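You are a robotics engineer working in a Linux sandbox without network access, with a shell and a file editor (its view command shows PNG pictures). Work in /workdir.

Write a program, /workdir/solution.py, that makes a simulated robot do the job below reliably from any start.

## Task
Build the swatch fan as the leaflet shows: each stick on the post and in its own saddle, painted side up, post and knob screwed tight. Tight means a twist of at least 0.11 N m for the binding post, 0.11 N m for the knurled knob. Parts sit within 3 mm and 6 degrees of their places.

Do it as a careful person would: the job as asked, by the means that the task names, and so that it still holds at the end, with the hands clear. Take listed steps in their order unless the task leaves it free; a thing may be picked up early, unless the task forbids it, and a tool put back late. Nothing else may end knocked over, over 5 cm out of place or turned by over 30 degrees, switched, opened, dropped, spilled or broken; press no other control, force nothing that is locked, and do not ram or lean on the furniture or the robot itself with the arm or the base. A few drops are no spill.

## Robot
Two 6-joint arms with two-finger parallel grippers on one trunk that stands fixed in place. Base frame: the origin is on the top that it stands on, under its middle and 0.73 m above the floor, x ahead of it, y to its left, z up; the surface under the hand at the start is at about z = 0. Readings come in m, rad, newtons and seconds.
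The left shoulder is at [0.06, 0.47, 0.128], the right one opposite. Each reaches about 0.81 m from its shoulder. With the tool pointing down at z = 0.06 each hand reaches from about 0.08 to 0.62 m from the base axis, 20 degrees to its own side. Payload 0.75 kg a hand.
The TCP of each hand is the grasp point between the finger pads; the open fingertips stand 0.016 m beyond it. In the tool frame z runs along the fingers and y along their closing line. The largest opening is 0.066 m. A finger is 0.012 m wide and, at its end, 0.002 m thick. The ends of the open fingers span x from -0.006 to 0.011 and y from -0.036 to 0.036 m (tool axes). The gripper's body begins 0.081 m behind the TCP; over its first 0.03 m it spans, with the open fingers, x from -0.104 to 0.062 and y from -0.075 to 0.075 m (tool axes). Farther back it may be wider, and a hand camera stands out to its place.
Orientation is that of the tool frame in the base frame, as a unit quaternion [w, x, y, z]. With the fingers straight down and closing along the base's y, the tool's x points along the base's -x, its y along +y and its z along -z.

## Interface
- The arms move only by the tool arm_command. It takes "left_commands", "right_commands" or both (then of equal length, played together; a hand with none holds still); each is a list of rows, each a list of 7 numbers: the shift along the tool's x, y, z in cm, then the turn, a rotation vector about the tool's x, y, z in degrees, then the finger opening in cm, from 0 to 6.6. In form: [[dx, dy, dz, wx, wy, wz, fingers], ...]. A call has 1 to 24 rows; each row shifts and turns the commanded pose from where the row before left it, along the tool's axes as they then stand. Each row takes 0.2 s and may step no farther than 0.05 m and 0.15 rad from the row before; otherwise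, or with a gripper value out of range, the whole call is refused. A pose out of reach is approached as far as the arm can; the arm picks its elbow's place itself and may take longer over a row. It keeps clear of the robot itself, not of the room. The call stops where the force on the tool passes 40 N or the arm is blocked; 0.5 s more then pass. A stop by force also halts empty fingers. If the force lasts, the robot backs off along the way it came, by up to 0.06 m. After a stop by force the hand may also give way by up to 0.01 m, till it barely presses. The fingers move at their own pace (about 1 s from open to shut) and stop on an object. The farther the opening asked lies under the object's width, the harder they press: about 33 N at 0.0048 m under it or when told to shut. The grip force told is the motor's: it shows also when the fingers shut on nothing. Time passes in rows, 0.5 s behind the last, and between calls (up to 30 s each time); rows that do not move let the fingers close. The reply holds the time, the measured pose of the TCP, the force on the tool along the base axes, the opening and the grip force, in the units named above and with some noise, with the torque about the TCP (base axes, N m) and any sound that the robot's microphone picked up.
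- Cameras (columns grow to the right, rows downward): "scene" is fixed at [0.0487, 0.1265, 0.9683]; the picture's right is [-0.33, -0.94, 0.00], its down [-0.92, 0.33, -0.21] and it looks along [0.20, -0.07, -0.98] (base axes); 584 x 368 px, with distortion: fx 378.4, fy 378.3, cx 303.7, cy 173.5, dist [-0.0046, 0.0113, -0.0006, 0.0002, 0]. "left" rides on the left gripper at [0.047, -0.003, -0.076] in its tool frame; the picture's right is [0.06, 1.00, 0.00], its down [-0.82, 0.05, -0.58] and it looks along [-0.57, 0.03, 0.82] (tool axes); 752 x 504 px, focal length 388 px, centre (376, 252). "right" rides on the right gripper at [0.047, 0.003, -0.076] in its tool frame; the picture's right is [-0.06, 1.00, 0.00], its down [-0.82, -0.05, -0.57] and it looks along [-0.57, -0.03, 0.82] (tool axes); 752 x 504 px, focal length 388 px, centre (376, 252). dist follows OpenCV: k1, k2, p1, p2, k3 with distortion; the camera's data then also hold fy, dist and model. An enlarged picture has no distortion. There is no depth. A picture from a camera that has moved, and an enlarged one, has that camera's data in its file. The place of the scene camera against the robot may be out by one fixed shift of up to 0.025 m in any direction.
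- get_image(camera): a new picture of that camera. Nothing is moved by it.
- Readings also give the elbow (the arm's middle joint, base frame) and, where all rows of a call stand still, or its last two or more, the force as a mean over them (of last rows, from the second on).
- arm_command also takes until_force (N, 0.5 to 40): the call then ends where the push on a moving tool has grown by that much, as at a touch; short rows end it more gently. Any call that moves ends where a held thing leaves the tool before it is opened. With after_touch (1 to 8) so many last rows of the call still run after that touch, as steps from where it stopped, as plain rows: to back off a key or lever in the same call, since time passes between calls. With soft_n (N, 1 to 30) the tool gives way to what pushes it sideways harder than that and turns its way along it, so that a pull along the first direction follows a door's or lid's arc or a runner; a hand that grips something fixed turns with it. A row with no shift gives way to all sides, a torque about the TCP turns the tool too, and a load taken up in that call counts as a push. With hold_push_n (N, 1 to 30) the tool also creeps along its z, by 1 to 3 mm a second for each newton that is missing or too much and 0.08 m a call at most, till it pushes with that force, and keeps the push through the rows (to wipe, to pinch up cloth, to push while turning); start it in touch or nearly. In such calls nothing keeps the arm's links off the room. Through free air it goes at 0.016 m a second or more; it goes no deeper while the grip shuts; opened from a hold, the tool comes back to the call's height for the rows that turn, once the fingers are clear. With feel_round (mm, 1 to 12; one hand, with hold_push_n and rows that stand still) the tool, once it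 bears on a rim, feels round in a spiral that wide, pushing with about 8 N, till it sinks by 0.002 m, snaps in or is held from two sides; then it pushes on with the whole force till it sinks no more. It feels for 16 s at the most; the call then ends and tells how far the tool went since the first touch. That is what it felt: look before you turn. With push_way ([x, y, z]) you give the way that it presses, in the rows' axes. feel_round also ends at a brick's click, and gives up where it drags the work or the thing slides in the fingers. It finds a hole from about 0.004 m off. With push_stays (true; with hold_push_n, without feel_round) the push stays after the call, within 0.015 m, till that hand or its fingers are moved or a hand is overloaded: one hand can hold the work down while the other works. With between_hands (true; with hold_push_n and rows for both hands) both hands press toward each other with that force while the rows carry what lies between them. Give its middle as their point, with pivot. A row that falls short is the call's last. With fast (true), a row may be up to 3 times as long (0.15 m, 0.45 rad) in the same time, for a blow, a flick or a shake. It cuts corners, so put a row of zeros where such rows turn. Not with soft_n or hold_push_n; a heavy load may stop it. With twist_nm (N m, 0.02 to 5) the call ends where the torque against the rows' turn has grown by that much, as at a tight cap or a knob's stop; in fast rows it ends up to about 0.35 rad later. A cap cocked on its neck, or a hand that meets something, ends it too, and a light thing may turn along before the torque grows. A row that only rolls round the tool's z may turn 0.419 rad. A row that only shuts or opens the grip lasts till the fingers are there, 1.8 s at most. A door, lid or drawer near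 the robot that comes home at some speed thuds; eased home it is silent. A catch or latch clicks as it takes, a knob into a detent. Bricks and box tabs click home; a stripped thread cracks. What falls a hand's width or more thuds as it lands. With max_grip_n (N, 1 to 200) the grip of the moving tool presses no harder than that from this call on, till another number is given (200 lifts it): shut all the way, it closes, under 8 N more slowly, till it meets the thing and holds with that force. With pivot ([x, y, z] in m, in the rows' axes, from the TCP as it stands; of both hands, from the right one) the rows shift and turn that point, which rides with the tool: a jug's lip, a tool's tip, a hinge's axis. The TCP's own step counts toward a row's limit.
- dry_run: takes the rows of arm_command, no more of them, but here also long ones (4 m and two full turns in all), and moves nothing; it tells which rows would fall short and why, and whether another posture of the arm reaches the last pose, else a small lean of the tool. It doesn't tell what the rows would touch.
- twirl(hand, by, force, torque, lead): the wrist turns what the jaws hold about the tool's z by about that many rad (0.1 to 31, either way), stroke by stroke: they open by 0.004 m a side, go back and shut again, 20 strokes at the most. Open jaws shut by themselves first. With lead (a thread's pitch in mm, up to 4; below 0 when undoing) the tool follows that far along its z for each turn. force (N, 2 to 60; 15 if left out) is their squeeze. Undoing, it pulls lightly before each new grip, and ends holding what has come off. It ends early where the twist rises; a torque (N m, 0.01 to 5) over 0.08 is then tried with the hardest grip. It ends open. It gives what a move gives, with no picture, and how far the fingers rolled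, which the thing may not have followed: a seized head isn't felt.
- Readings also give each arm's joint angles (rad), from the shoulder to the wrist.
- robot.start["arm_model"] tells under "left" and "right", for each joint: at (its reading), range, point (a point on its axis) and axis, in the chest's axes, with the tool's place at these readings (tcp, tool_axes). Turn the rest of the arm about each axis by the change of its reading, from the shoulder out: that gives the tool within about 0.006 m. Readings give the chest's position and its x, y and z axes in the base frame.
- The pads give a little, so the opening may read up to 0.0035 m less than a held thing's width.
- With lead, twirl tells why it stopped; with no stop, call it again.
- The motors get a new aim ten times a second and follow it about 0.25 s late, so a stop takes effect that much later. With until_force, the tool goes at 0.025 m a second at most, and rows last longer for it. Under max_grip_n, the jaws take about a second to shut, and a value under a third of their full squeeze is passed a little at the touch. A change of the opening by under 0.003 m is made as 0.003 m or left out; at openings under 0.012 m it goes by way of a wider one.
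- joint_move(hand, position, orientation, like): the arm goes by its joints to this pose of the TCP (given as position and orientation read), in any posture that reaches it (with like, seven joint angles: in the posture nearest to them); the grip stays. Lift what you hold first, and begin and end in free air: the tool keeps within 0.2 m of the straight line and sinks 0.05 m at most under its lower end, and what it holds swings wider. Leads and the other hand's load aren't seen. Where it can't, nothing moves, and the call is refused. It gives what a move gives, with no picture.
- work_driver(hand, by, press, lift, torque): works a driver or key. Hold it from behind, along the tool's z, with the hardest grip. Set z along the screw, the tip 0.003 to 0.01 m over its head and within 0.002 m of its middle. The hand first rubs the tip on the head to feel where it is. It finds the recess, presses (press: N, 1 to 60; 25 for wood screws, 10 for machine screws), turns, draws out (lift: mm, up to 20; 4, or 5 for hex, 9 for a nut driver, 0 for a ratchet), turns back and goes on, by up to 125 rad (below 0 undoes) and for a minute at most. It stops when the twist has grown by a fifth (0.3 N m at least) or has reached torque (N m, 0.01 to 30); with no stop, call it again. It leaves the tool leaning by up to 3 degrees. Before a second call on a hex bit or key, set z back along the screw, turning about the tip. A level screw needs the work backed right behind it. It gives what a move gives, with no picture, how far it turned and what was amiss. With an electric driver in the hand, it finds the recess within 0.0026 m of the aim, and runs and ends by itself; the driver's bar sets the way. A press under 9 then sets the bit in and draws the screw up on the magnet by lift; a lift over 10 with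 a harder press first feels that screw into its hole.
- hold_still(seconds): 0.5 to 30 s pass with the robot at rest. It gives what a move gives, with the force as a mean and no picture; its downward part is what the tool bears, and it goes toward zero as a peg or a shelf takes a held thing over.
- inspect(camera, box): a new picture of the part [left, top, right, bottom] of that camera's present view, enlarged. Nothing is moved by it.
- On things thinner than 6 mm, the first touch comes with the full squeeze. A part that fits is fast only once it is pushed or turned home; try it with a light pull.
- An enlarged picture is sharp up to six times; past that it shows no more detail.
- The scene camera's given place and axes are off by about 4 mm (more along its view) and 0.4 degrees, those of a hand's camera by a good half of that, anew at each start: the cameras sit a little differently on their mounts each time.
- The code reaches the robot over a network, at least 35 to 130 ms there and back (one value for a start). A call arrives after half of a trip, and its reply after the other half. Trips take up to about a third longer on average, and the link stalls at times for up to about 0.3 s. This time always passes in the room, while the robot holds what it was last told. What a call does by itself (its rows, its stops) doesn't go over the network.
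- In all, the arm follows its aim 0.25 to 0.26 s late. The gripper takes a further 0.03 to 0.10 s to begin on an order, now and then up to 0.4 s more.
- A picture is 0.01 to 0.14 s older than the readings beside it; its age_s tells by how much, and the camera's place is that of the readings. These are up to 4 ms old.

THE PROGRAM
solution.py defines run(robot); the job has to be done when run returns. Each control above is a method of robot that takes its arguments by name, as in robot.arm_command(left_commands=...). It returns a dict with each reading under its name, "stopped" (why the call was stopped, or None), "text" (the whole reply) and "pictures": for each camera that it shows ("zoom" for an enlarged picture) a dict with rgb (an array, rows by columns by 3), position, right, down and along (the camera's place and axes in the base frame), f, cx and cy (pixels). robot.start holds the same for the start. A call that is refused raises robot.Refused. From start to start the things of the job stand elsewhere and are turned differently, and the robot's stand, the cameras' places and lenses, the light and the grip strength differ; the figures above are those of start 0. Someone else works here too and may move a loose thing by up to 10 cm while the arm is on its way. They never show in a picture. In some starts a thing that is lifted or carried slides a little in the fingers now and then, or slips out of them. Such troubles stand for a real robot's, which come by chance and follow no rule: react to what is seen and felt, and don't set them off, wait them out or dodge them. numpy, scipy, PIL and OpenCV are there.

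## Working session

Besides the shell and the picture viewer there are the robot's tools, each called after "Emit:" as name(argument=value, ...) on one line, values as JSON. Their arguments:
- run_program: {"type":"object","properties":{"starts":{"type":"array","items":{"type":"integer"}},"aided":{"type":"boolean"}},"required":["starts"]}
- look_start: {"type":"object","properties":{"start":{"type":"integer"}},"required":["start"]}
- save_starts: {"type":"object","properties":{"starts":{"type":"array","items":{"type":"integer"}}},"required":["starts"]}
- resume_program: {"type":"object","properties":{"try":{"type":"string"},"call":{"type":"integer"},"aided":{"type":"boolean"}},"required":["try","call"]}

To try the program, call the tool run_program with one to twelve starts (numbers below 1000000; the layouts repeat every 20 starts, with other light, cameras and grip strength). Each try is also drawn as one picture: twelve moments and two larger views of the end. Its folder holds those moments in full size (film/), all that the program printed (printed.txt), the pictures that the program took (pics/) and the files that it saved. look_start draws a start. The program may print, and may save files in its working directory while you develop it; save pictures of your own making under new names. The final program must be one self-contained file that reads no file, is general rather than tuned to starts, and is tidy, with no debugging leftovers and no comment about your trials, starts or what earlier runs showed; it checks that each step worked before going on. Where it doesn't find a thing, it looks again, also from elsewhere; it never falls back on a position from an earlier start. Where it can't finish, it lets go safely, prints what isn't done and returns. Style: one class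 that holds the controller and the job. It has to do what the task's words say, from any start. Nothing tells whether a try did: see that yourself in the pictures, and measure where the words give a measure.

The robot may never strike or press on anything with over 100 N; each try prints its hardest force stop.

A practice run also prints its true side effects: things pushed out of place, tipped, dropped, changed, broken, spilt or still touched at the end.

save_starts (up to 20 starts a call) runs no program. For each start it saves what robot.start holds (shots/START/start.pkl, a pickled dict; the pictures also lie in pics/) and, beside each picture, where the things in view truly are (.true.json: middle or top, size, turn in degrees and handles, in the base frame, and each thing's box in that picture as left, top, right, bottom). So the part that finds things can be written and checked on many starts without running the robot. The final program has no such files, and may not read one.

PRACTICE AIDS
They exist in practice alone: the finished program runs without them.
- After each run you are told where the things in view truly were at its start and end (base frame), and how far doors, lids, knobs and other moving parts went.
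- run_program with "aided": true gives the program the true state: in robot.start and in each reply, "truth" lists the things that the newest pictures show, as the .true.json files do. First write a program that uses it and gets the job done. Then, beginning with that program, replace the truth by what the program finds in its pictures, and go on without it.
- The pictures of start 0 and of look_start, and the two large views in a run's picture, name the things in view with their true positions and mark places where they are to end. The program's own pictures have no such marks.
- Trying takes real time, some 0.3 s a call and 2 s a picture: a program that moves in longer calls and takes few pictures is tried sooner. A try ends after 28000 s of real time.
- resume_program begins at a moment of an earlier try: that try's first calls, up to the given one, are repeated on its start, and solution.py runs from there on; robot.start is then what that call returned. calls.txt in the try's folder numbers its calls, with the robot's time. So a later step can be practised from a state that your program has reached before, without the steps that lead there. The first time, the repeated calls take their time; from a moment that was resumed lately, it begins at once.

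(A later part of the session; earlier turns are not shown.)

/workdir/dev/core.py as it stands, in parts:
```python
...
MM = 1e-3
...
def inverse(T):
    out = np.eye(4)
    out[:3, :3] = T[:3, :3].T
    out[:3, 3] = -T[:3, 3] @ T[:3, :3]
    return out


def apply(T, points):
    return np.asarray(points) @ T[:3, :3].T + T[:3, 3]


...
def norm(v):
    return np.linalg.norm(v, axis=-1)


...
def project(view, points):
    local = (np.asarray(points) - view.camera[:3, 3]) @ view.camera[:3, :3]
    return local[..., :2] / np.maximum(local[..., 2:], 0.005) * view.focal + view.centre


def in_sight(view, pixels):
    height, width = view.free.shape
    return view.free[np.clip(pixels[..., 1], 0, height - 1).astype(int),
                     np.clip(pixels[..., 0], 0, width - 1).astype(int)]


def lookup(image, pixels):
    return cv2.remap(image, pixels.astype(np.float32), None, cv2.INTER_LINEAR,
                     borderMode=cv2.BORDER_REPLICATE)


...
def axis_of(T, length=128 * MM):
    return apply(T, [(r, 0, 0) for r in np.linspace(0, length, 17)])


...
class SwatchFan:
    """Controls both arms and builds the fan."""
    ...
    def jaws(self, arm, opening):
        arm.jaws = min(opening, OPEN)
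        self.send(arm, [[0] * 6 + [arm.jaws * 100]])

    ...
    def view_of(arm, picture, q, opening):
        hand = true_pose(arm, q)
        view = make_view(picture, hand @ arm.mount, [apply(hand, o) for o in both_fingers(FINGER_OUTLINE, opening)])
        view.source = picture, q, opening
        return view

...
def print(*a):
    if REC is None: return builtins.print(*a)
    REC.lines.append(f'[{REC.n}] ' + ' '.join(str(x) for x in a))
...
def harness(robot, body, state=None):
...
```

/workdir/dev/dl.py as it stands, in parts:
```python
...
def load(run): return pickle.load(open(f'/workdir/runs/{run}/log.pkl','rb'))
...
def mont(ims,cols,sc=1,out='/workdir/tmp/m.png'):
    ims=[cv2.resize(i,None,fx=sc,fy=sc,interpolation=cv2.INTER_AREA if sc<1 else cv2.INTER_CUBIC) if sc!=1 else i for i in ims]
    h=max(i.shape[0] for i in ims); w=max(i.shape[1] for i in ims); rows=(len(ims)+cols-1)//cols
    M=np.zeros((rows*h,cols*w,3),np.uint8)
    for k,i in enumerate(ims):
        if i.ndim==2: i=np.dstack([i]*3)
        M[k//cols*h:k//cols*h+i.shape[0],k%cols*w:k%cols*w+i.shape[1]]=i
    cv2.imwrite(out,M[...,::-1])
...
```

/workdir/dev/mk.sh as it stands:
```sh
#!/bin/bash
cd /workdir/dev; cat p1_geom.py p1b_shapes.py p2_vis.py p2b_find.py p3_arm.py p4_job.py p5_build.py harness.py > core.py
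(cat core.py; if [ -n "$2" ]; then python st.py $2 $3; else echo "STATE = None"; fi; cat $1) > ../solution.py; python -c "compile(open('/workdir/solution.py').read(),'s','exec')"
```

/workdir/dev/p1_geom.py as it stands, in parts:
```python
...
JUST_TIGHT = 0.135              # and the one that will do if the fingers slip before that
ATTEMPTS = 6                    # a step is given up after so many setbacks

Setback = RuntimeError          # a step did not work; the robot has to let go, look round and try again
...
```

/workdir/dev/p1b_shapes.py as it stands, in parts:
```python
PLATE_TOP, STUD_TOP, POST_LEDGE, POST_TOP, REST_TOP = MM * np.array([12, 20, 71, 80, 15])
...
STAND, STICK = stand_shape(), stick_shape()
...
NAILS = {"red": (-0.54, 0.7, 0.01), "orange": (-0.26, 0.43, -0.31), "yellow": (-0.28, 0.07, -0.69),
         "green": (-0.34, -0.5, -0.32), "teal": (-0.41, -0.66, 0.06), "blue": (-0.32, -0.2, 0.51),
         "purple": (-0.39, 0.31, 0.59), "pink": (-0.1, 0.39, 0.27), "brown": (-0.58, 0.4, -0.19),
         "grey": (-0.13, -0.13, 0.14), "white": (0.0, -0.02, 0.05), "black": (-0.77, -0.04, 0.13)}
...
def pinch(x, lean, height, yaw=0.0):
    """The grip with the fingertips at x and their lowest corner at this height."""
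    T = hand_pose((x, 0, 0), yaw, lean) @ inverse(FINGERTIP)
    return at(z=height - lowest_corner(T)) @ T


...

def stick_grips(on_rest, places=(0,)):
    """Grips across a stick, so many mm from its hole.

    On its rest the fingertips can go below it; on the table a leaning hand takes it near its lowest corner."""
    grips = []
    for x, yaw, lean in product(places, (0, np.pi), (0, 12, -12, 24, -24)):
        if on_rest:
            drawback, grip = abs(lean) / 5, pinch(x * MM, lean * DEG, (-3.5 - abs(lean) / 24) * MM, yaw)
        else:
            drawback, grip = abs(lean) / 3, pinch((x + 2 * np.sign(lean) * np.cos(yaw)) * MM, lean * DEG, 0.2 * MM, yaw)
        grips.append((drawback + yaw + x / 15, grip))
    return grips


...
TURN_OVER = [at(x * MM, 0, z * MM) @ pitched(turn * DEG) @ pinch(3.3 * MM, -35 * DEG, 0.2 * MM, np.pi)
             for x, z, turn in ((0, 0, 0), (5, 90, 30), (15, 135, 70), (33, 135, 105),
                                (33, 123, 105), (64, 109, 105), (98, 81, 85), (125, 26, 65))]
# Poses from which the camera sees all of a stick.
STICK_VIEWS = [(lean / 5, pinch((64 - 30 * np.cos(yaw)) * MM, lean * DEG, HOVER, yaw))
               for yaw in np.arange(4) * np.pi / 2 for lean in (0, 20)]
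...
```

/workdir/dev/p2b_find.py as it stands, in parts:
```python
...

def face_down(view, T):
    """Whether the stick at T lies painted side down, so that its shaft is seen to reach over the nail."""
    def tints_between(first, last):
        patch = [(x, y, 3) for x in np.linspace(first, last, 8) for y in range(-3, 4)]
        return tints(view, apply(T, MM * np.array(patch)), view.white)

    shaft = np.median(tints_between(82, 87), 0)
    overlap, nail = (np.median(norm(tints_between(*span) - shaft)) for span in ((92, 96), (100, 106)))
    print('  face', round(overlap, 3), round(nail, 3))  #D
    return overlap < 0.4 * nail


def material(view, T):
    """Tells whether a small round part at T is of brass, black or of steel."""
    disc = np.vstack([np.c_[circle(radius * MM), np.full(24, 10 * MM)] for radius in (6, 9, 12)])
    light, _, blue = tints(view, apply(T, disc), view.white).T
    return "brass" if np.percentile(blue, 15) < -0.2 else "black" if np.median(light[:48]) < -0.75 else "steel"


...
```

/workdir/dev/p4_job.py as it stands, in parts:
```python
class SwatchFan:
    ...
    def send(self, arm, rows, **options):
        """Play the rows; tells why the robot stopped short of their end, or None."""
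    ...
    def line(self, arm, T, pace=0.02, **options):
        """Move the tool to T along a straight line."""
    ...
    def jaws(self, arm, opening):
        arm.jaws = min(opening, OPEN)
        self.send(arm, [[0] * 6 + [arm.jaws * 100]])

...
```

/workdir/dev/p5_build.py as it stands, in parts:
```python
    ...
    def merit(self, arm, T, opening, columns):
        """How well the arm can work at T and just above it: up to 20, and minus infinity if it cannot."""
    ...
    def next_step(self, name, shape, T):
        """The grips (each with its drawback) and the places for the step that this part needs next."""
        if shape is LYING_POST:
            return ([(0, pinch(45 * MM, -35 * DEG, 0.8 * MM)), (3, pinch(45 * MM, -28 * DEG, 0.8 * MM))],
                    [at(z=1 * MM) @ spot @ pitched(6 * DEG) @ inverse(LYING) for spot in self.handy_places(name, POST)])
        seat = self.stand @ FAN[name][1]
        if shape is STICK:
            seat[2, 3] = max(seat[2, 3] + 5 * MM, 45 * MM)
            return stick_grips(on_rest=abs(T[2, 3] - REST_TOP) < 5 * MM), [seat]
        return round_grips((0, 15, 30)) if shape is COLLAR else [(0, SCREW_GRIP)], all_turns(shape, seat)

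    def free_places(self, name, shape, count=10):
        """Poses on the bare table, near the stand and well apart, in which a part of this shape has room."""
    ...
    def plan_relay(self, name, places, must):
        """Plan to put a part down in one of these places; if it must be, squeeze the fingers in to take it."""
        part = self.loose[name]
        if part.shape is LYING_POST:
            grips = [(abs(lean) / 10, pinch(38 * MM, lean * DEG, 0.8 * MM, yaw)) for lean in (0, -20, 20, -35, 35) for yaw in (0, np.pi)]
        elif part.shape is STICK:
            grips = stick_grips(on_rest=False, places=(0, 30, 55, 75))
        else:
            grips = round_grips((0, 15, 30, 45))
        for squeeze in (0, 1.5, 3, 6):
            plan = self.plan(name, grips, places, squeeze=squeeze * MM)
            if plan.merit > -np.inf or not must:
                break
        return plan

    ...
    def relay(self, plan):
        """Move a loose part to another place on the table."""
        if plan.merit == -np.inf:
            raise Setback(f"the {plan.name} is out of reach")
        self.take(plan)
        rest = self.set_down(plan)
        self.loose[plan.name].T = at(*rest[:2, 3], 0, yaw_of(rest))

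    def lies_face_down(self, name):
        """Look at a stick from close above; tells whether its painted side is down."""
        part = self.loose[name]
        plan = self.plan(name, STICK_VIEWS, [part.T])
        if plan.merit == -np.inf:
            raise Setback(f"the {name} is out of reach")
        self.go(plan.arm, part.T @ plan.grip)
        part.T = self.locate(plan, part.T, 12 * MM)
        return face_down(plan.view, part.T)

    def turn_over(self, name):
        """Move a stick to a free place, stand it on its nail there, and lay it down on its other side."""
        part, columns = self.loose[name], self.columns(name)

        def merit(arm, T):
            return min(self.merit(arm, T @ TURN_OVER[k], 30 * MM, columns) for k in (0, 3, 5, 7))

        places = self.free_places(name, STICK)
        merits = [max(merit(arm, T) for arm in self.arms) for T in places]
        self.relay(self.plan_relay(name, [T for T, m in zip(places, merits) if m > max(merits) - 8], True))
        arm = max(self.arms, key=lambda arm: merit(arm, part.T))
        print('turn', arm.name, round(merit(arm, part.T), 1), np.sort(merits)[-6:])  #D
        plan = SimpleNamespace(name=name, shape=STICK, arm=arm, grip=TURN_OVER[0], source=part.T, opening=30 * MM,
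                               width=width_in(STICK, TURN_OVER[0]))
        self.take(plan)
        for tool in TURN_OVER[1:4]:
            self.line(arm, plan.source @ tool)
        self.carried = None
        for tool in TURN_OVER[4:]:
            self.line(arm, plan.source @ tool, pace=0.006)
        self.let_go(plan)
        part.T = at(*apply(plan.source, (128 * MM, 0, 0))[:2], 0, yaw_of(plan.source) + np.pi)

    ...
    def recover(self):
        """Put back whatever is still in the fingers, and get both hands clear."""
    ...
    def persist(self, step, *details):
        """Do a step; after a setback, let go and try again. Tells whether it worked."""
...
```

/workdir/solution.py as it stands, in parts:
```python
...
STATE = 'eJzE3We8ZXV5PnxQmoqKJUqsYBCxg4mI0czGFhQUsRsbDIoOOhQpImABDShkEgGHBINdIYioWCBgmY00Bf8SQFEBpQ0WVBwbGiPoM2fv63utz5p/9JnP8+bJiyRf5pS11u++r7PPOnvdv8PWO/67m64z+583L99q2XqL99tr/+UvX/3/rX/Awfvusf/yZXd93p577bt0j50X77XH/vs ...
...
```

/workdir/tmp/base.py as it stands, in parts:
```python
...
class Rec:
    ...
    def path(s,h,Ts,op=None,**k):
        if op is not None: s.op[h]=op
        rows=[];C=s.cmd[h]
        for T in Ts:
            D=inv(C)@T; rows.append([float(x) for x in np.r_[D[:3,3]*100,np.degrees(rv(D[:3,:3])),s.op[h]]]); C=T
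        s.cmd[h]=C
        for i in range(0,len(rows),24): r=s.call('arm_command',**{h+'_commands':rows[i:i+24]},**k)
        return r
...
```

```bash
cd /workdir/dev; sed -n 300,600p p5_build.py; cat harness.py; cat dl.py; cat full.py; cat e14.py; cat t42.py
```

```text
        return local_step(plan.stand @ plan.line, part.T)

    @staticmethod
    def lined_up(plan, height):
        """The tool's pose with the held part at this height on the line it is to go down."""
        return plan.stand @ at(z=height) @ plan.line @ inverse(plan.held)

    def ease_past(self, plan, edge, miss):
        """Get the held part past the edge at this height with light pushes, lifting it to aim anew if it catches."""
        arm, pushes, catches = plan.arm, 0, 0
        for _ in range(40):
            if norm(miss[:2]) < (1.3 if pushes else 0.8) * MM and miss[2] < edge + 7 * MM and pushes < 3:
                pushes += 1
                if plan.name in SCREWS:
                    plan.line = plan.line @ at(yaw=-0.2)
                self.line(arm, self.lined_up(plan, min(miss[2], edge - 1 * MM) - 3.5 * MM), pace=0.002)
            else:
                if pushes:
                    self.line(arm, at(z=max(edge + 2 * MM - miss[2], 0)) @ arm.hand, pace=0.01)
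                    plan.line[:2, 3] = min(0.25 * catches, 1) * MM * circle(1, 5)[2 * catches % 5]
                    pushes, catches = 0, catches + 1
                self.line(arm, self.lined_up(plan, edge + 2 * MM), pace=0.01)
                self.settle(arm, self.lined_up(plan, edge + 2 * MM))
            miss = self.observe(plan)
            past = norm(miss[:2]) < 1.6 * MM and miss[2] < edge - (1.7 if plan.shape is KNOB else 2.7) * MM
            if plan.name in SCREWS:
                self.mounted = plan if past else None
            if past and (plan.name not in SCREWS or pushes > 1 and norm(miss[3:5]) < 4 * DEG):
                return miss
        raise Setback(f"the {plan.name} does not go on")

    def lower_to_seat(self, plan):
        """Slide the held stick or collar down the post till the fingertips are just above the stack."""
        for _ in range(4):
            height = FAN[plan.name][1][2, 3] - min(0, lowest_corner(inverse(plan.held)))
            self.touch_down(plan.arm, self.lined_up(plan, height - 1 * MM), 15)
            miss = self.observe(plan)
            if miss[2] < height + 3 * MM and abs(miss[5]) < 1 * DEG:
                return
        raise Setback(f"the {plan.name} does not go down to its place")

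    def thread(self, plan):
        """Bring the held part over the stud or the post, and down as far as it goes without screwing."""
        plan.stand, plan.line = self.stand, at(yaw=yaw_of(inverse(self.stand) @ plan.place))
        tip = STUD_TOP if plan.shape is POST else POST_TOP
        self.go(plan.arm, self.lined_up(plan, max(tip + 12 * MM, 75 * MM)))
        miss = self.observe(plan, 10 * MM)
        if plan.shape is POST:
            self.line(plan.arm, self.lined_up(plan, tip + 12 * MM))
            miss = self.observe(plan)
        miss = self.ease_past(plan, tip, miss)
        if plan.name not in SCREWS:
            self.ease_past(plan, POST_LEDGE, miss)
            self.lower_to_seat(plan)
        self.carried, self.mounted = None, plan

    def regrip(self, plan):
        """Open, turn the wrist back and centre the fingers on the part that is being screwed."""
        arm = plan.arm
        self.jaws(arm, plan.opening)
        T = arm.hand @ inverse(SCREW_GRIP)
        if abs(T[2, :2]).max() > 2 * DEG:
            self.settle(arm, at(*T[:3, 3], yaw_of(T)) @ SCREW_GRIP, 1.0 * MM)
        self.roll(arm, -STROKE_END, 0.41)
        T = at(*T[:3, 3], yaw_of(arm.hand @ inverse(SCREW_GRIP)))
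        for _ in range(3):
            fit = fit_shape(self.look(arm), plan.shape, T, level(2 * MM, 2 * MM, 0.1 * DEG), 5 * MM)
            T, miss = fit.T, local_step(fit.T @ SCREW_GRIP, arm.hand)
            print('  regrip', round(fit.score, 2), miss / U6, (T[:3, 3] - self.stand[:3, 3]) / MM)  #D
            REC.log[-1]['fits'] = [(plan.name, fit.T)]  #D
            if fit.score < 0.22:
                raise Setback(f"the {plan.name} is not on its thread")
            if norm(miss[:3] * (1, 1, 0.5)) < 1.2 * MM:
                break
            self.settle(arm, at(*T[:3, 3], yaw_of(T)) @ SCREW_GRIP)

    def run_down(self, arm):
        """Turn on through the rest of a stroke; tells whether the twist rose on the way."""
        return any(self.roll(arm, goal, 0.15, LEAD, twist_nm=0.05) or arm.twist > 0.2 for goal in (0, STROKE_END))

    def turn_on(self, arm):
        """Turn on by a small step; gives the torque that the wrist then exerts."""
        self.roll(arm, arm.spin * arm.aim[5] + 0.05, 0.1)
        return arm.twist

    def screw(self, plan):
        """Turn the part down in strokes of the wrist, and from its seat on in small steps till it is tight."""
        arm, seated = plan.arm, False
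        self.reset_aim(arm)
        for _ in range(18):
            self.regrip(plan)
            friction = np.mean([self.turn_on(arm) for _ in range(7)][1:]) if seated else None
            self.jaws(arm, 0)
            self.check_grip(plan)
            twists = []
            while seated and len(twists) < 16:
                twists.append(self.turn_on(arm) - friction)
                if len(twists) >= 3 and np.mean(twists[-3:]) > TIGHT or len(twists) == 16 and np.mean(twists[-8:]) > JUST_TIGHT:
                    print('  tight', np.round(twists, 2))  #D
                    return
            if seated: print('  not tight', np.round(twists, 2))  #D
            seated = seated and np.mean(twists[-8:]) > 0.06 or self.run_down(arm)
        raise Setback(f"the {plan.name} does not get tight")

    def look_at_place(self, plan, stand):
        """Find the stand, and on it the part that should be near its place; gives the part's fit."""
        view, seat = self.look(plan.arm), FAN[plan.name][1]
        if plan.shape is not STICK:
            seat = seat @ at(yaw=yaw_of(inverse(stand) @ plan.arm.hand @ FINGERS_DOWN))
        turns = range(-16, 5, 4) if plan.name in SCREWS else (0,)
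        stand = self.find_fan(view, stand, 8 * MM, placed(plan.shape, stand @ seat), turns)
        self.stand = at(*stand[:2, 3], 0, yaw_of(stand))
        part = fit_held(view, plan.shape, stand @ seat)
        miss = local_step(stand @ seat, part.T)
        part.on_post = part.score > 0.25 and norm(miss[:2]) < 4 * MM
        part.upright = norm(miss[3:5]) < 8 * DEG
        part.in_place = (part.on_post and max(norm(miss[:2]), 0.75 * abs(miss[2])) < 2.2 * MM
                         and (plan.shape is not STICK or norm(miss[4:]) < 2.5 * DEG))
        REC.log[-1]['fits'] = [(plan.name, part.T), (list(self.built), stand)]  #D
        print(' place', plan.name, round(part.score, 2), miss / U6)  #D
        return part

    def finish(self, plan):
        """Screw the part on the post tight if it is a screw, let go, and see that it lies in its place."""
        stand = plan.stand
        if plan.name in SCREWS:
            self.screw(plan)
            stand = pose((*(plan.arm.hand @ inverse(SCREW_GRIP))[:2, 3] - stand[:2, 3], 0)) @ stand
        self.let_go(plan)
        if not self.look_at_place(plan, stand).in_place:
            raise Setback(f"the {plan.name} is not in its place")

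    def take_up_again(self, plan):
        """Go back to a part that was left on the stand; tells whether it could be finished there."""
        above = at(z=HOVER / 2) @ self.stand @ FAN[plan.name][1]
        above = self.best_of(plan.arm, all_turns(plan.shape, above), plan.grip, OPEN, self.columns(plan.name))[1]
        self.go(plan.arm, above @ plan.grip)
        part = self.look_at_place(plan, self.stand)
        if plan.name in SCREWS and part.on_post and part.upright:
            self.line(plan.arm, at(*part.T[:3, 3], yaw_of(part.T)) @ SCREW_GRIP, pace=0.01)
            plan.stand = self.stand
            self.finish(plan)
            return True
        if part.on_post:
            self.loose[plan.name] = SimpleNamespace(shape=plan.shape, T=part.T)
        return part.in_place and plan.name not in SCREWS

    def in_the_way(self, name, margin):
        """Whether a stick that is fitted before this part would come within the margin of it."""
        part, earlier = self.loose[name], list(FAN)[1:list(FAN).index(name)]
        own = np.array(columns_round(part.shape, part.T))[:, None]
        fan = np.array([column for other in earlier for column in columns_round(FAN[other][0], self.stand @ FAN[other][1])])
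        return bool(earlier) and (norm(own[..., :2] - fan[:, :2]) - own[..., 3] - fan[:, 3]).min() < margin

    def make_ready(self, name, early=False):
        """Move the part or stand it up till it can be brought to the stand; gives the plan for that, or None."""
        for _ in range(4):
            part = self.loose[name]
            plan = self.plan(name, *self.next_step(name, part.shape, part.T), later=True)
            if early and self.in_the_way(name, (3 if part.shape is STICK else 10) * MM):
                plan.merit = -np.inf
            relay = plan
            if plan.merit < GOOD_PLAN:
                relay = self.plan_relay(name, self.handy_places(name, part.shape), plan.merit == -np.inf and not early)
            if relay.merit > plan.merit + 6:
                self.relay(relay)
            elif plan.merit == -np.inf:
                return None
            elif part.shape is LYING_POST:
                self.take(plan)
                rest = self.set_down(plan) @ LYING
                part.shape, part.T = POST, at(*rest[:2, 3])
            else:
                return plan
        return None

    def clear_the_way(self):
        """Move the parts that the growing fan would cover or hem in, while they can still be reached."""
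        self.survey_if_need_be()
        for name in self.loose:
            if self.in_the_way(name, 45 * MM):
                self.make_ready(name, early=True)

    def fit(self, name):
        """Bring one part from the table to its place on the stand."""
        self.survey_if_need_be()
        if not (self.mounted and self.take_up_again(self.mounted)):
            self.mounted = None
            if name not in self.loose:
                raise Setback(f"the {name} is nowhere to be seen")
            if name in NAILS and self.lies_face_down(name):
                self.turn_over(name)
                if self.lies_face_down(name):
                    raise Setback(f"the {name} still lies painted side down")
            plan = self.make_ready(name)
            if plan is None:
                raise Setback(f"the {name} is out of reach")
            self.take(plan)
            self.thread(plan)
            mark(name + '_on')  #D
            self.finish(plan)
        self.mounted = None
        self.built.append(name)
        self.loose.pop(name, None)

    def inspect_fan(self):
        """Look at the finished fan from above till each stick's nail has been seen in its place."""
        for arm in self.arms:
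            self.park(self.arms[arm is self.arms[0]])
            for q in self.survey_poses(arm)[:4]:
                if self.unseen:
                    self.rise(arm)
                    self.travel(arm, q)
                    view = self.look(arm)
                    stand = fit_shape(view, self.fan_shape(), self.stand, level(4 * MM, 4 * MM, 2 * DEG), 10 * MM).T
                    print('inspect', np.array([misfits(view, stand @ FAN[name][1])[k] for k, name in enumerate(NAILS)]))  #D
                    self.unseen = [name for k, name in enumerate(NAILS)
                                   if name in self.unseen and misfits(view, stand @ FAN[name][1])[k] > 0.4]

    def recover(self):
        """Put back whatever is still in the fingers, and get both hands clear."""
        plan, self.carried, self.must_survey = self.carried, None, True
        for arm in self.arms:
            self.reset_aim(arm)
        if plan and not self.mounted and plan.arm.opening > 2 * MM:
            with suppress(*self.troubles):
                self.line(plan.arm, at(z=max(0, CLEAR_HEIGHT - 0.015 - plan.arm.hand[2, 3])) @ plan.arm.hand, pace=0.005)
            try:
                self.set_down(SimpleNamespace(**{**vars(plan), "place": plan.source}))
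            except self.troubles:
                with suppress(*self.troubles):
                    self.touch_down(plan.arm, at(z=-lowest_corner(plan.arm.hand)) @ plan.arm.hand)
        for arm in self.arms:
            with suppress(*self.troubles):
                self.jaws(arm, arm.opening + JAW_ROOM)
                self.rise(arm)
                self.jaws(arm, OPEN)

    def persist(self, step, *details):
        """Do a step; after a setback, let go and try again. Tells whether it worked."""
        for _ in range(ATTEMPTS):
            try:
                step(*details)
                mark(details[0] if step == self.fit else step.__name__)  #D
                return True
            except self.troubles as reason:
                print(f"Setback: {reason}")
                if not isinstance(reason, Setback): print(traceback.format_exc())  #D
                mark(f'{details[0] if step == self.fit else step.__name__}_fail{_}')  #D
                self.recover()
        return False

    def build(self):
        """Fit the parts in their order, draw both hands back, and say what is not done."""
        if self.stand is not None or self.persist(self.calibrate):
            for name in FAN:
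                REC.tag = name  #D
                if name in self.built: continue  #D
                if self.built == ["post"]:
                    self.persist(self.clear_the_way)
                if not self.persist(self.fit, name):
                    break
        missing = [name for name in FAN if name not in self.built]
        if not missing:
            self.persist(self.inspect_fan)
        for arm in self.arms:
            self.persist(self.park, arm)
        if missing:
            print("Not done; these parts are not fitted:", ", ".join(missing))
        elif self.unseen:
            print("Built, but these sticks were not seen in their places at the end:", ", ".join(self.unseen))
        else:
            print("The fan is built.")


# ======================= development harness =======================
import pickle, time, base64, zlib, traceback, builtins
np.set_printoptions(precision=2, suppress=True, linewidth=200)
class Rec:
    def __init__(s, robot):
        s.r = robot; s.start = robot.start; s.Refused = robot.Refused; s.log = []; s.tag = ''; s.truth = {}; s.job = None; s.n = 0
        s.last = robot.start; s.lines = []
    def __getattr__(s, name):
        def call(**k):
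            r = getattr(s.r, name)(**k); s.n += 1
            e = {a: b for a, b in r.items() if a != 'pictures'}
            e['pictures'] = {c: dict(p, rgb=None, png=cv2.imencode('.png', p['rgb'])[1]) for c, p in r.get('pictures', {}).items()}
            if 'left_position' in r: s.last = r
            st = {a.name: dict(q=a.q, aim=a.aim, opening=a.opening, faults=a.faults, mount=a.mount) for a in s.job.arms} if s.job else None
            s.log.append(dict(name=name, args=k, reply=e, tag=s.tag, state=st, n=s.n))
            return r
        return call
    def save(s, **extra):
        st = {a: b for a, b in s.start.items()}
        pickle.dump(dict(start=st, log=s.log, **extra), open('log.pkl', 'wb'))
        open('out.txt', 'w').write('\n'.join(s.lines))
REC = None
U6 = np.repeat([MM, DEG], 3)
def print(*a):
    if REC is None: return builtins.print(*a)
    REC.lines.append(f'[{REC.n}] ' + ' '.join(str(x) for x in a))
def state_of(job):
    st = {k: v for k, v in vars(job).items() if k not in ('robot', 'survey', 'sightings', 'troubles')}
    for k in ('carried', 'mounted'):
        if st.get(k): st[k] = SimpleNamespace(**{**vars(st[k]), 'shape': 'lying' if st[k].shape is LYING_POST else st[k].name})
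    if 'loose' in st: st['loose'] = {n: SimpleNamespace(T=p.T, shape='lying' if p.shape is LYING_POST else n) for n, p in st['loose'].items()}
    return st
def job_from(st, robot=None):
    job = SwatchFan.__new__(SwatchFan); vars(job).update(st); job.robot = robot
    for a in job.arms: a.spin = np.sign(a.axes[5] @ a.tool[:3, 2])
    job.loose = {n: SimpleNamespace(T=p.T, shape=LYING_POST if p.shape == 'lying' else FAN[n][0]) for n, p in job.loose.items()}
    job.must_survey = st.get('must_survey', False); job.unseen = list(NAILS)
    if robot: job.troubles = Setback, robot.Refused, ValueError, LookupError, cv2.error
    for k in ('carried', 'mounted'):
        p = st.get(k); setattr(job, k, p)
        if p: p.shape = LYING_POST if isinstance(p.shape, str) and p.shape == 'lying' else FAN[p.name][0]
    return job
def mark(name):
    REC.marks[name] = (getattr(REC.job, 'calls0', 0) + REC.n, pickle.dumps(dict(state_of(REC.job), calls0=getattr(REC.job, 'calls0', 0) + REC.n)))
def harness(robot, body, state=None):
    global REC
    REC = rec = Rec(robot); t = time.process_time(); rec.marks = {}
    if state is None: job = SwatchFan(rec)
    else:
        job = job_from(pickle.loads(zlib.decompress(base64.b64decode(state))), rec)
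    rec.job = job
    try: body(job, rec)
    except Exception: builtins.print(traceback.format_exc()[-80:]); print(traceback.format_exc())
    finally:
        builtins.print('built', len(job.built), job.unseen, [l.replace('Setback: ', '').replace('stopped in ', '')[:60] for l in rec.lines if '] Setback: ' in l], 'calls', rec.n, 'cpu', round(time.process_time() - t))
        rec.save(state=state_of(job), marks=rec.marks)
def zoom(job, arm, X, half):
    hand = true_pose(arm, arm.q); v = SimpleNamespace(camera=hand @ arm.mount, focal=387.9, centre=np.array([376, 252.]))
    u, w = project(v, X); hv = half * 504 / 752; u = np.clip(u, half, 752 - half); w = np.clip(w, hv, 504 - hv)
    p = job.robot.inspect(camera=arm.name, box=[int(u - half), int(w - hv), int(u + half), int(w + hv)])['pictures']['zoom']
    return job.view_of(arm, p, arm.q, arm.opening)
def aim_at(arm, X, yaw, lean, dist, row=0.0, roll=0):
    T = hand_pose((0, 0, 0), yaw * DEG, lean * DEG) @ pose(turn=(roll * DEG, 0, 0)); C = T @ arm.mount
    s = C[:3, :3] @ (0, row, 1); T[:3, 3] += np.array(X) - C[:3, 3] - s / norm(s) * dist
    return T
from core import *
import pickle,sys,time
np.set_printoptions(precision=2,suppress=True,linewidth=200)
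U=np.repeat([MM,DEG],3)
def load(run): return pickle.load(open(f'/workdir/runs/{run}/log.pkl','rb'))
def views(d,tag=None,final=True,name=None):
    out=[]; arms={a.name:a for a in d['state']['arms']}; truth=None
    for e in d['log']:
        for c,p in e['reply']['pictures'].items():
            if (tag is None or e['tag']==tag or (callable(tag) and tag(e['tag']))) and e['args'].get('camera') in arms and name in(None,e['name']):
                p=dict(p,rgb=cv2.imdecode(p['png'],1)); h=e['args']['camera']; st=e['state'][h]
                v=SwatchFan.view_of(arms[h],p,st['q'],st['opening']); v.e=e; v.arm=arms[h]; v.hand=true_pose(arms[h],st['q']); v.n=e['n']; out.append(v)
    return out
def mont(ims,cols,sc=1,out='/workdir/tmp/m.png'):
    ims=[cv2.resize(i,None,fx=sc,fy=sc,interpolation=cv2.INTER_AREA if sc<1 else cv2.INTER_CUBIC) if sc!=1 else i for i in ims]
    h=max(i.shape[0] for i in ims); w=max(i.shape[1] for i in ims); rows=(len(ims)+cols-1)//cols
    M=np.zeros((rows*h,cols*w,3),np.uint8)
    for k,i in enumerate(ims):
        if i.ndim==2: i=np.dstack([i]*3)
        M[k//cols*h:k//cols*h+i.shape[0],k%cols*w:k%cols*w+i.shape[1]]=i
    cv2.imwrite(out,M[...,::-1])
def draw(v,items,sc=1,gamma=1,crop=None,text=None):
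    im=cv2.resize((255*(v.rgb/255.)**gamma).astype(np.uint8),None,fx=sc,fy=sc,interpolation=cv2.INTER_CUBIC); allp=[]
    for (shape,T),col in zip(items,[(255,0,0),(0,200,0),(0,80,255),(255,0,255)]*9):
        pp=norm(T[:3,3]-v.camera[:3,3])/v.focal
        P=apply(T,visible_edges(shape,apply(inverse(T),v.camera[:3,3]),pp*3/sc)[0]); uv=project(v,P); uv=uv[in_sight(v,uv)]; uv=((uv+.5)*sc).astype(int); im[uv[:,1],uv[:,0]]=col; allp.append(uv)
    if crop:
        uv=allp[0] if len(allp[0]) else np.array([[376,252]]); c=(uv.min(0)+uv.max(0))//2; w,h=crop; x=int(np.clip(c[0]-w//2,0,max(0,im.shape[1]-w))); y=int(np.clip(c[1]-h//2,0,max(0,im.shape[0]-h))); im=im[y:y+h,x:x+w].copy()
    if text: cv2.putText(im,str(text),(4,14),0,.5,(255,0,0),1)
    return im
def truth(d):
    out={}
    for t in d['start'].get('truth',[]): out.setdefault(t['name'],[]).append(t)
    return out
CAL={s:(f'010_start{s}' if s in(0,8) else f'014_start{s}' if s<7 else f'017_start{s}') for s in range(20)}
def all_truth(d):
    T={}
    for e in [dict(reply=d['start'])]+d['log']:
        for t in e['reply'].get('truth',[]) or []: T.setdefault(t['name'],{}).setdefault(tuple(np.round(t['centre'],3)),t)
    return {k:list(v.values()) for k,v in T.items()}
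def caljob(s): return job_from(pickle.loads(pickle.load(open(f'/workdir/runs/cal{s}/log.pkl','rb'))['marks']['cal'][1]))
def body(job, rec):
    if STATE is not None: job.jaws(job.arms[0], job.arms[0].jaws)
    job.build()
def run(robot): harness(robot, body, STATE)
def body(job, rec):
    job.jaws(job.arms[0], job.arms[0].jaws)
    job.must_survey = False
    job.persist(job.fit, 'red')
    def flip(name):
        job.survey_if_need_be()
        print('BEFORE', name, job.lies_face_down(name))
        job.turn_over(name)
        print('AFTER', name, job.lies_face_down(name))
    for name in ('white', 'white', 'grey', 'grey'):
        rec.tag = name
        job.persist(flip, name)
def run(robot): harness(robot, body, STATE)
from dl import *
import glob,os
from multiprocessing import Pool
def work(run):
    d=load(run); out=[]
    for v in views(d):
        f=v.e.get('fits',[])
        if len(f)==1 and f[0][0] in NAILS and v.opening>0.06:
            T=f[0][1]; x,y=np.meshgrid(np.arange(80,110,0.25),np.arange(-4,4.1,1)); P=apply(T,MM*np.dstack([x,y,0*x+3])); uv=project(v,P)
            if not in_sight(v,uv).all(): continue
            tl=[t for t in v.e['reply']['truth'] if t['name']=='swatch stick']
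            if not tl: continue
            t=min(tl,key=lambda t:norm(t['centre']-apply(T,(0.06,0,0))))
            out.append(dict(run=run,n=v.n,name=f[0][0],tilt=t['tilt'],im=np.log(lookup(v.smooth,uv)),px=norm(uv[4,0]-uv[4,-1])/30))
    return out
if __name__=='__main__':
    with Pool(2) as P: R=sum(P.map(work,[os.path.basename(p) for p in sorted(glob.glob('/workdir/runs/03[2-9]_*'))],1),[])
    pickle.dump(R,open('face.pkl','wb'))
```

```bash
cd /workdir/dev; cat > t42.py <<'E'
from dl import *
import glob,os,gc
def work(run):
    d=load(run); out=[]; arms={a.name:a for a in d['state']['arms']}
    for e in d['log']:
        f=e.get('fits',[])
        if not(len(f)==1 and isinstance(f[0][0],str) and f[0][0] in NAILS and e['name']=='get_image'): continue
        h=e['args']['camera']; st=e['state'][h]
        if st['opening']<0.06: continue
        p=e['reply']['pictures'][h]; p=dict(p,rgb=cv2.imdecode(p['png'],1))
        a=SimpleNamespace(**{**vars(arms[h]),'faults':st['faults'],'mount':st['mount']})
        v=SwatchFan.view_of(a,p,st['q'],st['opening'])
        T=f[0][1]; x,y=np.meshgrid(np.arange(80,110,0.25),np.arange(-4,4.1,1)); P=apply(T,MM*np.dstack([x,y,0*x+3])); uv=project(v,P)
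        if not in_sight(v,uv).all(): continue
        tl=[t for t in e['reply'].get('truth',[]) if t['name']=='swatch stick']
        if not tl: continue
        t=min(tl,key=lambda t:norm(t['centre']-apply(T,(0.06,0,0))))
        out.append(dict(run=run,n=e['n'],name=f[0][0],tilt=t['tilt'],im=np.log(lookup(v.smooth,uv)),px=norm(uv[4,0]-uv[4,-1])/30, eye=apply(inverse(T),v.camera[:3,3])))
    return out
R=[]
for p in sorted(glob.glob('/workdir/runs/03[2-9]_*')):
    R+=work(os.path.basename(p)); gc.collect()
pickle.dump(R,open('face.pkl','wb')); print(len(R))
E
ls -la /workdir/runs | tail -30; timeout 500 python t42.py; cat t43.py
```

```text
drwxr-xr-x   4 agent agent 4096 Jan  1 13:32 033_start107
drwxr-xr-x   4 agent agent 4096 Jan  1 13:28 033_start108
drwxr-xr-x   4 agent agent 4096 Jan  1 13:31 033_start109
drwxr-xr-x   4 agent agent 4096 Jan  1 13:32 033_start111
drwxr-xr-x   4 agent agent 4096 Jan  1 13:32 033_start112
drwxr-xr-x   4 agent agent 4096 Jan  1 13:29 033_start113
drwxr-xr-x   4 agent agent 4096 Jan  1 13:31 033_start114
drwxr-xr-x   4 agent agent 4096 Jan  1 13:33 033_start117
drwxr-xr-x   4 agent agent 4096 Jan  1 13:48 034_start106
drwxr-xr-x   4 agent agent 4096 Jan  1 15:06 035_start106
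drwxr-xr-x   2 agent agent 4096 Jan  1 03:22 cal0
drwxr-xr-x   2 agent agent 4096 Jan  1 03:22 cal1
drwxr-xr-x   2 agent agent 4096 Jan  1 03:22 cal10
drwxr-xr-x   2 agent agent 4096 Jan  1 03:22 cal11
drwxr-xr-x   2 agent agent 4096 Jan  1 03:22 cal12
drwxr-xr-x   2 agent agent 4096 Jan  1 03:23 cal13
drwxr-xr-x   2 agent agent 4096 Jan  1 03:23 cal14
drwxr-xr-x   2 agent agent 4096 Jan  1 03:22 cal15
drwxr-xr-x   2 agent agent 4096 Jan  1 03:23 cal16
drwxr-xr-x   2 agent agent 4096 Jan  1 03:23 cal17
drwxr-xr-x   2 agent agent 4096 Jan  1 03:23 cal18
drwxr-xr-x   2 agent agent 4096 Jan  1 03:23 cal19
drwxr-xr-x   2 agent agent 4096 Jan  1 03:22 cal2
drwxr-xr-x   2 agent agent 4096 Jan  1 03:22 cal3
drwxr-xr-x   2 agent agent 4096 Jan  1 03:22 cal4
drwxr-xr-x   2 agent agent 4096 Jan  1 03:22 cal5
drwxr-xr-x   2 agent agent 4096 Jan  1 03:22 cal6
drwxr-xr-x   2 agent agent 4096 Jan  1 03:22 cal7
drwxr-xr-x   2 agent agent 4096 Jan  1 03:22 cal8
drwxr-xr-x   2 agent agent 4096 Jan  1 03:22 cal9
477cat: t43.py: No such file or directory
```

```bash
cd /workdir/dev; cat > t43.py <<'E'
from dl import *
R=pickle.load(open('face.pkl','rb'))
xs=np.arange(80,110,0.25)
def ratio(r):
    im=r['im'][1:-1]
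    s=np.median(norm(im[:,6:]-im[:,:-6]),0); x=xs[3:-3]
    a=s[(x>=87)&(x<=94)].max(); b=s[(x>=95)&(x<=102)].max()
    return a,b,x[s.argmax()]
for flipped in (0,1):
  for name in NAILS:
    S=[(ratio(r),r) for r in R if r['name']==name and (r['tilt']>90)==flipped]
    if not S: continue
    v=np.array([s[0] for s in S]); q=v[:,1]/v[:,0]
    print(flipped,name,len(S),'a',np.percentile(v[:,0],[0,50,100]),'b',np.percentile(v[:,1],[0,50,100]),'q',np.percentile(q,[0,50,100]),'x',np.percentile(v[:,2],[0,50,100]))
ims=[]
for r in [r for r in R if r['tilt']>90]+[r for r in R if r['name']=='white'][::3]+[r for r in R if r['name']=='grey'][::6]:
    im=np.clip(np.exp(r['im'])-25,0,255).astype(np.uint8); im=cv2.resize(im,(360,90),interpolation=cv2.INTER_CUBIC)
    im=np.clip((im.astype(float)-im.mean())*2+140,0,255).astype(np.uint8)
    cv2.putText(im,f"{r['run'][4:]} {r['name']} {r['tilt']:.0f} {r['px']:.1f}",(2,12),0,.4,(255,0,0),1); ims.append(im)
mont(ims,4)
E
python t43.py
```

```text
0 red 41 a [0.61 1.1  2.29] b [0.15 0.58 0.97] q [0.1  0.55 1.29] x [90.75 91.25 95.25]
0 orange 32 a [0.69 1.15 1.37] b [0.07 0.25 0.92] q [0.07 0.22 0.75] x [91.  91.  91.5]
0 yellow 42 a [0.35 0.58 0.88] b [0.2  0.34 0.54] q [0.25 0.59 1.27] x [90.75 91.12 94.75]
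0 green 38 a [0.8  1.17 1.87] b [0.08 0.46 0.76] q [0.07 0.37 0.74] x [90.75 91.   91.5 ]
0 teal 30 a [0.39 0.76 1.1 ] b [0.37 0.51 0.94] q [0.34 0.72 1.45] x [90.75 91.   95.25]
0 blue 33 a [0.91 1.57 2.08] b [0.08 0.22 1.08] q [0.05 0.14 0.66] x [90.75 91.25 91.5 ]
0 purple 36 a [0.44 1.   1.36] b [0.14 0.31 0.52] q [0.12 0.31 1.02] x [90.75 91.   95.25]
0 pink 35 a [0.31 0.63 0.85] b [0.03 0.08 0.23] q [0.06 0.12 0.5 ] x [90.5  90.75 91.  ]
0 brown 38 a [0.62 1.12 1.82] b [0.23 0.57 0.9 ] q [0.17 0.54 1.09] x [90.75 91.   94.75]
0 grey 51 a [0.26 0.77 1.04] b [0.03 0.08 0.48] q [0.03 0.11 0.62] x [90.   90.75 93.25]
0 white 47 a [0.01 0.22 0.31] b [0.01 0.04 0.23] q [0.06 0.21 1.18] x [ 81.5   92.25 108.5 ]
0 black 32 a [0.66 1.59 2.51] b [0.17 0.68 1.13] q [0.11 0.46 1.34] x [91.   91.25 96.  ]
1 red 7 a [0.02 0.02 0.03] b [0.77 1.58 2.15] q [ 25.28  61.06 135.41] x [98.25 99.   99.75]
1 grey 12 a [0.01 0.02 0.03] b [0.01 0.31 0.71] q [ 0.75 18.55 30.6 ] x [ 87.25  98.25 107.5 ]
1 white 3 a [0.04 0.05 0.13] b [0.01 0.1  0.34] q [0.1  2.09 9.05] x [ 92.5   99.25 100.5 ]
```

View /workdir/tmp/m.png

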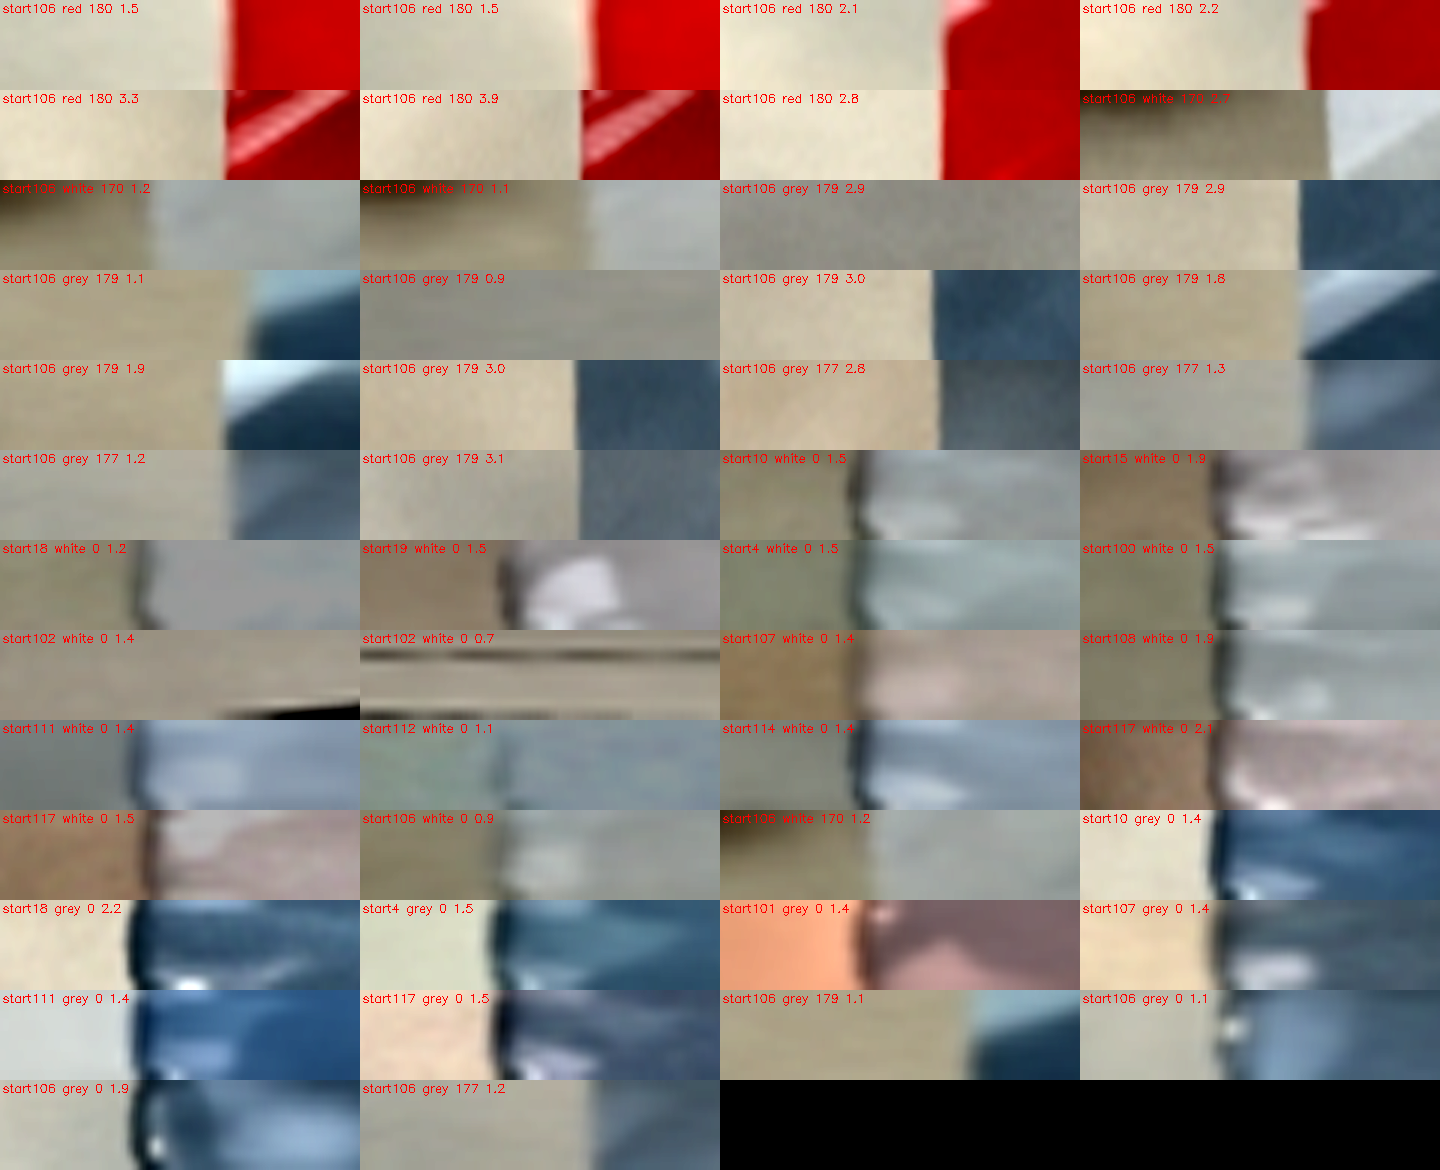

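```bash
cd /workdir/dev; cp p5_build.py p5_v4.py; python - <<'E'
import re
s=open('p2b_find.py').read()
a=s.index('def face_down'); b=s.index('def material')
s=s[:a]+'''def face_down(view, T):
    """Whether the stick at T lies painted side down: then its shaft is seen to end 7 mm farther along the nail."""
    x, y = np.meshgrid(np.arange(86, 103, 0.25), np.arange(-3, 4))
    patch = np.log(lookup(view.smooth, project(view, apply(T, MM * np.dstack([x, y, np.full_like(x, 3)])))))
    near, far = (steps.max() for steps in np.split(np.median(norm(patch[:, 6:] - patch[:, :-6]), 0), 2))
    print('  face', round(near, 3), round(far, 3))  #D
    return far > 2.5 * near


'''+s[b:]
open('p2b_find.py','w').write(s)

s=open('p1b_shapes.py').read()
s=s.replace("drawback, grip = abs(lean) / 3, pinch(","drawback, grip = (lean / 6) ** 2, pinch(")
s=s.replace("""             for x, z, turn in ((0, 0, 0), (5, 90, 30), (15, 135, 70), (33, 135, 105),
                                (33, 123, 105), (64, 109, 105), (98, 81, 85), (125, 26, 65))]""",
"""             for x, z, turn in ((0, 0, 0), (5, 90, 30), (15, 135, 70), (33, 135, 105),
                                (33, 123, 105), (64, 109, 105), (90, 89, 105), (112, 60, 105))]""")
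open('p1b_shapes.py','w').write(s)

s=open('p4_job.py').read()
s=s.replace("""        self.send(arm, [[0] * 6 + [arm.jaws * 100]])""","""        self.send(arm, [[0] * 6 + [arm.jaws * 100]], max_grip_n=200)""")
open('p4_job.py','w').write(s)

s=open('p5_build.py').read()
s=s.replace("""            grips = stick_grips(on_rest=False, places=(0, 30, 55, 75))""","""            grips = stick_grips(on_rest(part.T)) + stick_grips(False, places=(30, 55, 75))""")
s=s.replace("stick_grips(on_rest=abs(T[2, 3] - REST_TOP) < 5 * MM)","stick_grips(on_rest(T))")
s=s.replace('''        """Look at a stick from close above; tells whether its painted side is down."""
        part = self.loose[name]
        plan = self.plan(name, STICK_VIEWS, [part.T])
        if plan.merit == -np.inf:
            raise Setback(f"the {name} is out of reach")
''','''        """Look at a stick from close above, if a hand can get there; tells whether its painted side is down."""
        part = self.loose[name]
        plan = self.plan(name, STICK_VIEWS, [part.T])
        if plan.merit == -np.inf:
            return False
''')
a=s.index("        places = self.free_places(name, STICK)\n        merits"); b=s.index("        arm = max(self.arms, key=lambda arm: merit(arm, part.T))")
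s=s[:a]+'''        if part.T[2, 3] > 3 * MM or not self.has_room(name) or max(merit(arm, part.T) for arm in self.arms) < 8:
            places = self.free_places(name, STICK)
            merits = [max(merit(arm, T) for arm in self.arms) for T in places]
            self.relay(self.plan_relay(name, [T for T, m in zip(places, merits) if m > max(merits) - 8], True))
'''.replace(" or not self.has_room(name)","")+s[b:]
s=s.replace("""            self.line(arm, plan.source @ tool, pace=0.006)
""","""            self.line(arm, plan.source @ tool, pace=0.006, max_grip_n=LIGHT_GRIP)
""")
open('p5_build.py','w').write(s)

s=open('p1b_shapes.py').read()
s=s.replace('''def stick_grips(on_rest, places=(0,)):''','''def on_rest(T):
    return abs(T[2, 3] - REST_TOP) < 5 * MM


def stick_grips(resting, places=(0,)):''').replace("        if on_rest:\n","        if resting:\n")
open('p1b_shapes.py','w').write(s)
s=open('p1_geom.py').read()
s=s.replace("ATTEMPTS = 6 ","LIGHT_GRIP = 4                  # with this grip in N a stick can swing between the fingers\nATTEMPTS = 6 ")
open('p1_geom.py','w').write(s)
E
grep -n "options" p4_job.py; cat st.py; cat tr.py; cat o.sh; cat sf.py
```

```text
33:    def send(self, arm, rows, **options):
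36:            reply = self.note(self.robot.arm_command(**{arm.name + "_commands": rows[first:first + 24]}, **options))
46:                if not {"until_force", "twist_nm"} & set(options) or "left the tool" in reply["stopped"]:
67:    def drive(self, arm, postures, pace=0.04, **options):
73:        taut = self.aim_for(arm, arm.q, ways[0]) if pace < 0.015 and not options else arm.aim
76:        return self.send(arm, rows, **options)
78:    def line(self, arm, T, pace=0.02, **options):
88:        return self.drive(arm, postures[1:], pace, **options)
149:    def roll(self, arm, goal, step, lead=0.0, **options):
155:        if options: print('  roll', round(angle, 2), 'from', round(arm.q[5], 2))  #D
156:        return self.send(arm, [[0, 0, advance * 100 / count, 0, 0, angle / count / DEG, arm.jaws * 100]] * count, **options)
"""st.py run [mark] -> prints STATE line"""
import sys,pickle,zlib,base64
d=pickle.load(open(f'/workdir/runs/{sys.argv[1]}/log.pkl','rb'))
if len(sys.argv)>2: n,s=d['marks'][sys.argv[2]]
else: n,s=len(d['log']),pickle.dumps(d['state'])
sys.stderr.write(f'call {n}\n')
print('STATE =',repr(base64.b64encode(zlib.compress(s)).decode()))
# tr.py run a b name [near x y r]: changes of the truth
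from dl import *
d=load(sys.argv[1]); a,b=int(sys.argv[2]),int(sys.argv[3]); seen=set()
for e in [dict(n=0,reply=d['start'])]+d['log'][:b]:
    for t in e['reply'].get('truth',[]) or []:
        if sys.argv[4] in t['name']:
            k=(t['name'],*np.round(np.array(t['centre'])*1e3).astype(int).tolist(),t['yaw'],t['tilt'])
            if k not in seen and e['n']>=a: builtins.print(e['n'],k[1:],end='; ')
            seen.add(k)
print()
#!/bin/bash
# o.sh run from to : condensed log
awk -v a=$2 -v b=$3 '{n=$1; gsub(/[\[\]]/,"",n); if (n+0>=a && n+0<=b) print}' /workdir/runs/$1/out.txt | grep -v -e colour | sed 's/np.float64//g; s/stopped in row/row/; s/the force on the tool changed by as much as[ a-z]*/force/; s/   */ /g' | cut -c1-${4:-200}
# sf.py run cols scale ns|- [box]: pictures with their fits drawn
from dl import *
d=load(sys.argv[1]); ns=sys.argv[4].split(',') if len(sys.argv)>4 and sys.argv[4]!='-' else None
box=eval(sys.argv[5]) if len(sys.argv)>5 else (0,0,752,504); ims=[]
for v in views(d):
    if ns is None or str(v.n) in ns or v.e['tag'] in ns:
        items=[((STAND+[s for n in k for s in placed(*FAN[n])]) if isinstance(k,list) else LYING_POST if k=='lying' else FAN[k][0],T) for k,T in v.e.get('fits',[])]
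        sc=max(1,int(float(sys.argv[3]))); im=draw(v,items,sc,0.8)[box[1]*sc:box[3]*sc,box[0]*sc:box[2]*sc].copy(); cv2.putText(im,f"{v.n} {v.e['tag']}",(4,22),0,.7,(255,0,0),2); ims.append(im)
mont(ims,int(sys.argv[2]),min(1,float(sys.argv[3])))
```

```bash
cd /workdir/dev; python - <<'E'
s=open('p5_build.py').read()
s=s.replace("if part.T[2, 3] > 3 * MM or max(merit","if axis_of(part.T)[:, 2].max() > 5 * MM or max(merit")
open('p5_build.py','w').write(s)
E
cat > e14.py <<'E'
def body(job, rec):
    job.jaws(job.arms[0], job.arms[0].jaws)
    job.must_survey = False
    job.persist(job.fit, 'red')
    for name in ('white', 'white', 'white', 'grey', 'grey', 'black', 'black'):
        rec.tag = name
        try:
            print('BEFORE', name, job.lies_face_down(name))
            job.turn_over(name)
            print('AFTER', name, job.lies_face_down(name))
        except job.troubles as e:
            print('FAIL', name, e); job.recover(); job.must_survey = False
def run(robot): harness(robot, body, STATE)
E
./mk.sh e14.py 033_start106 red_fail1
```

```text
call 277
```

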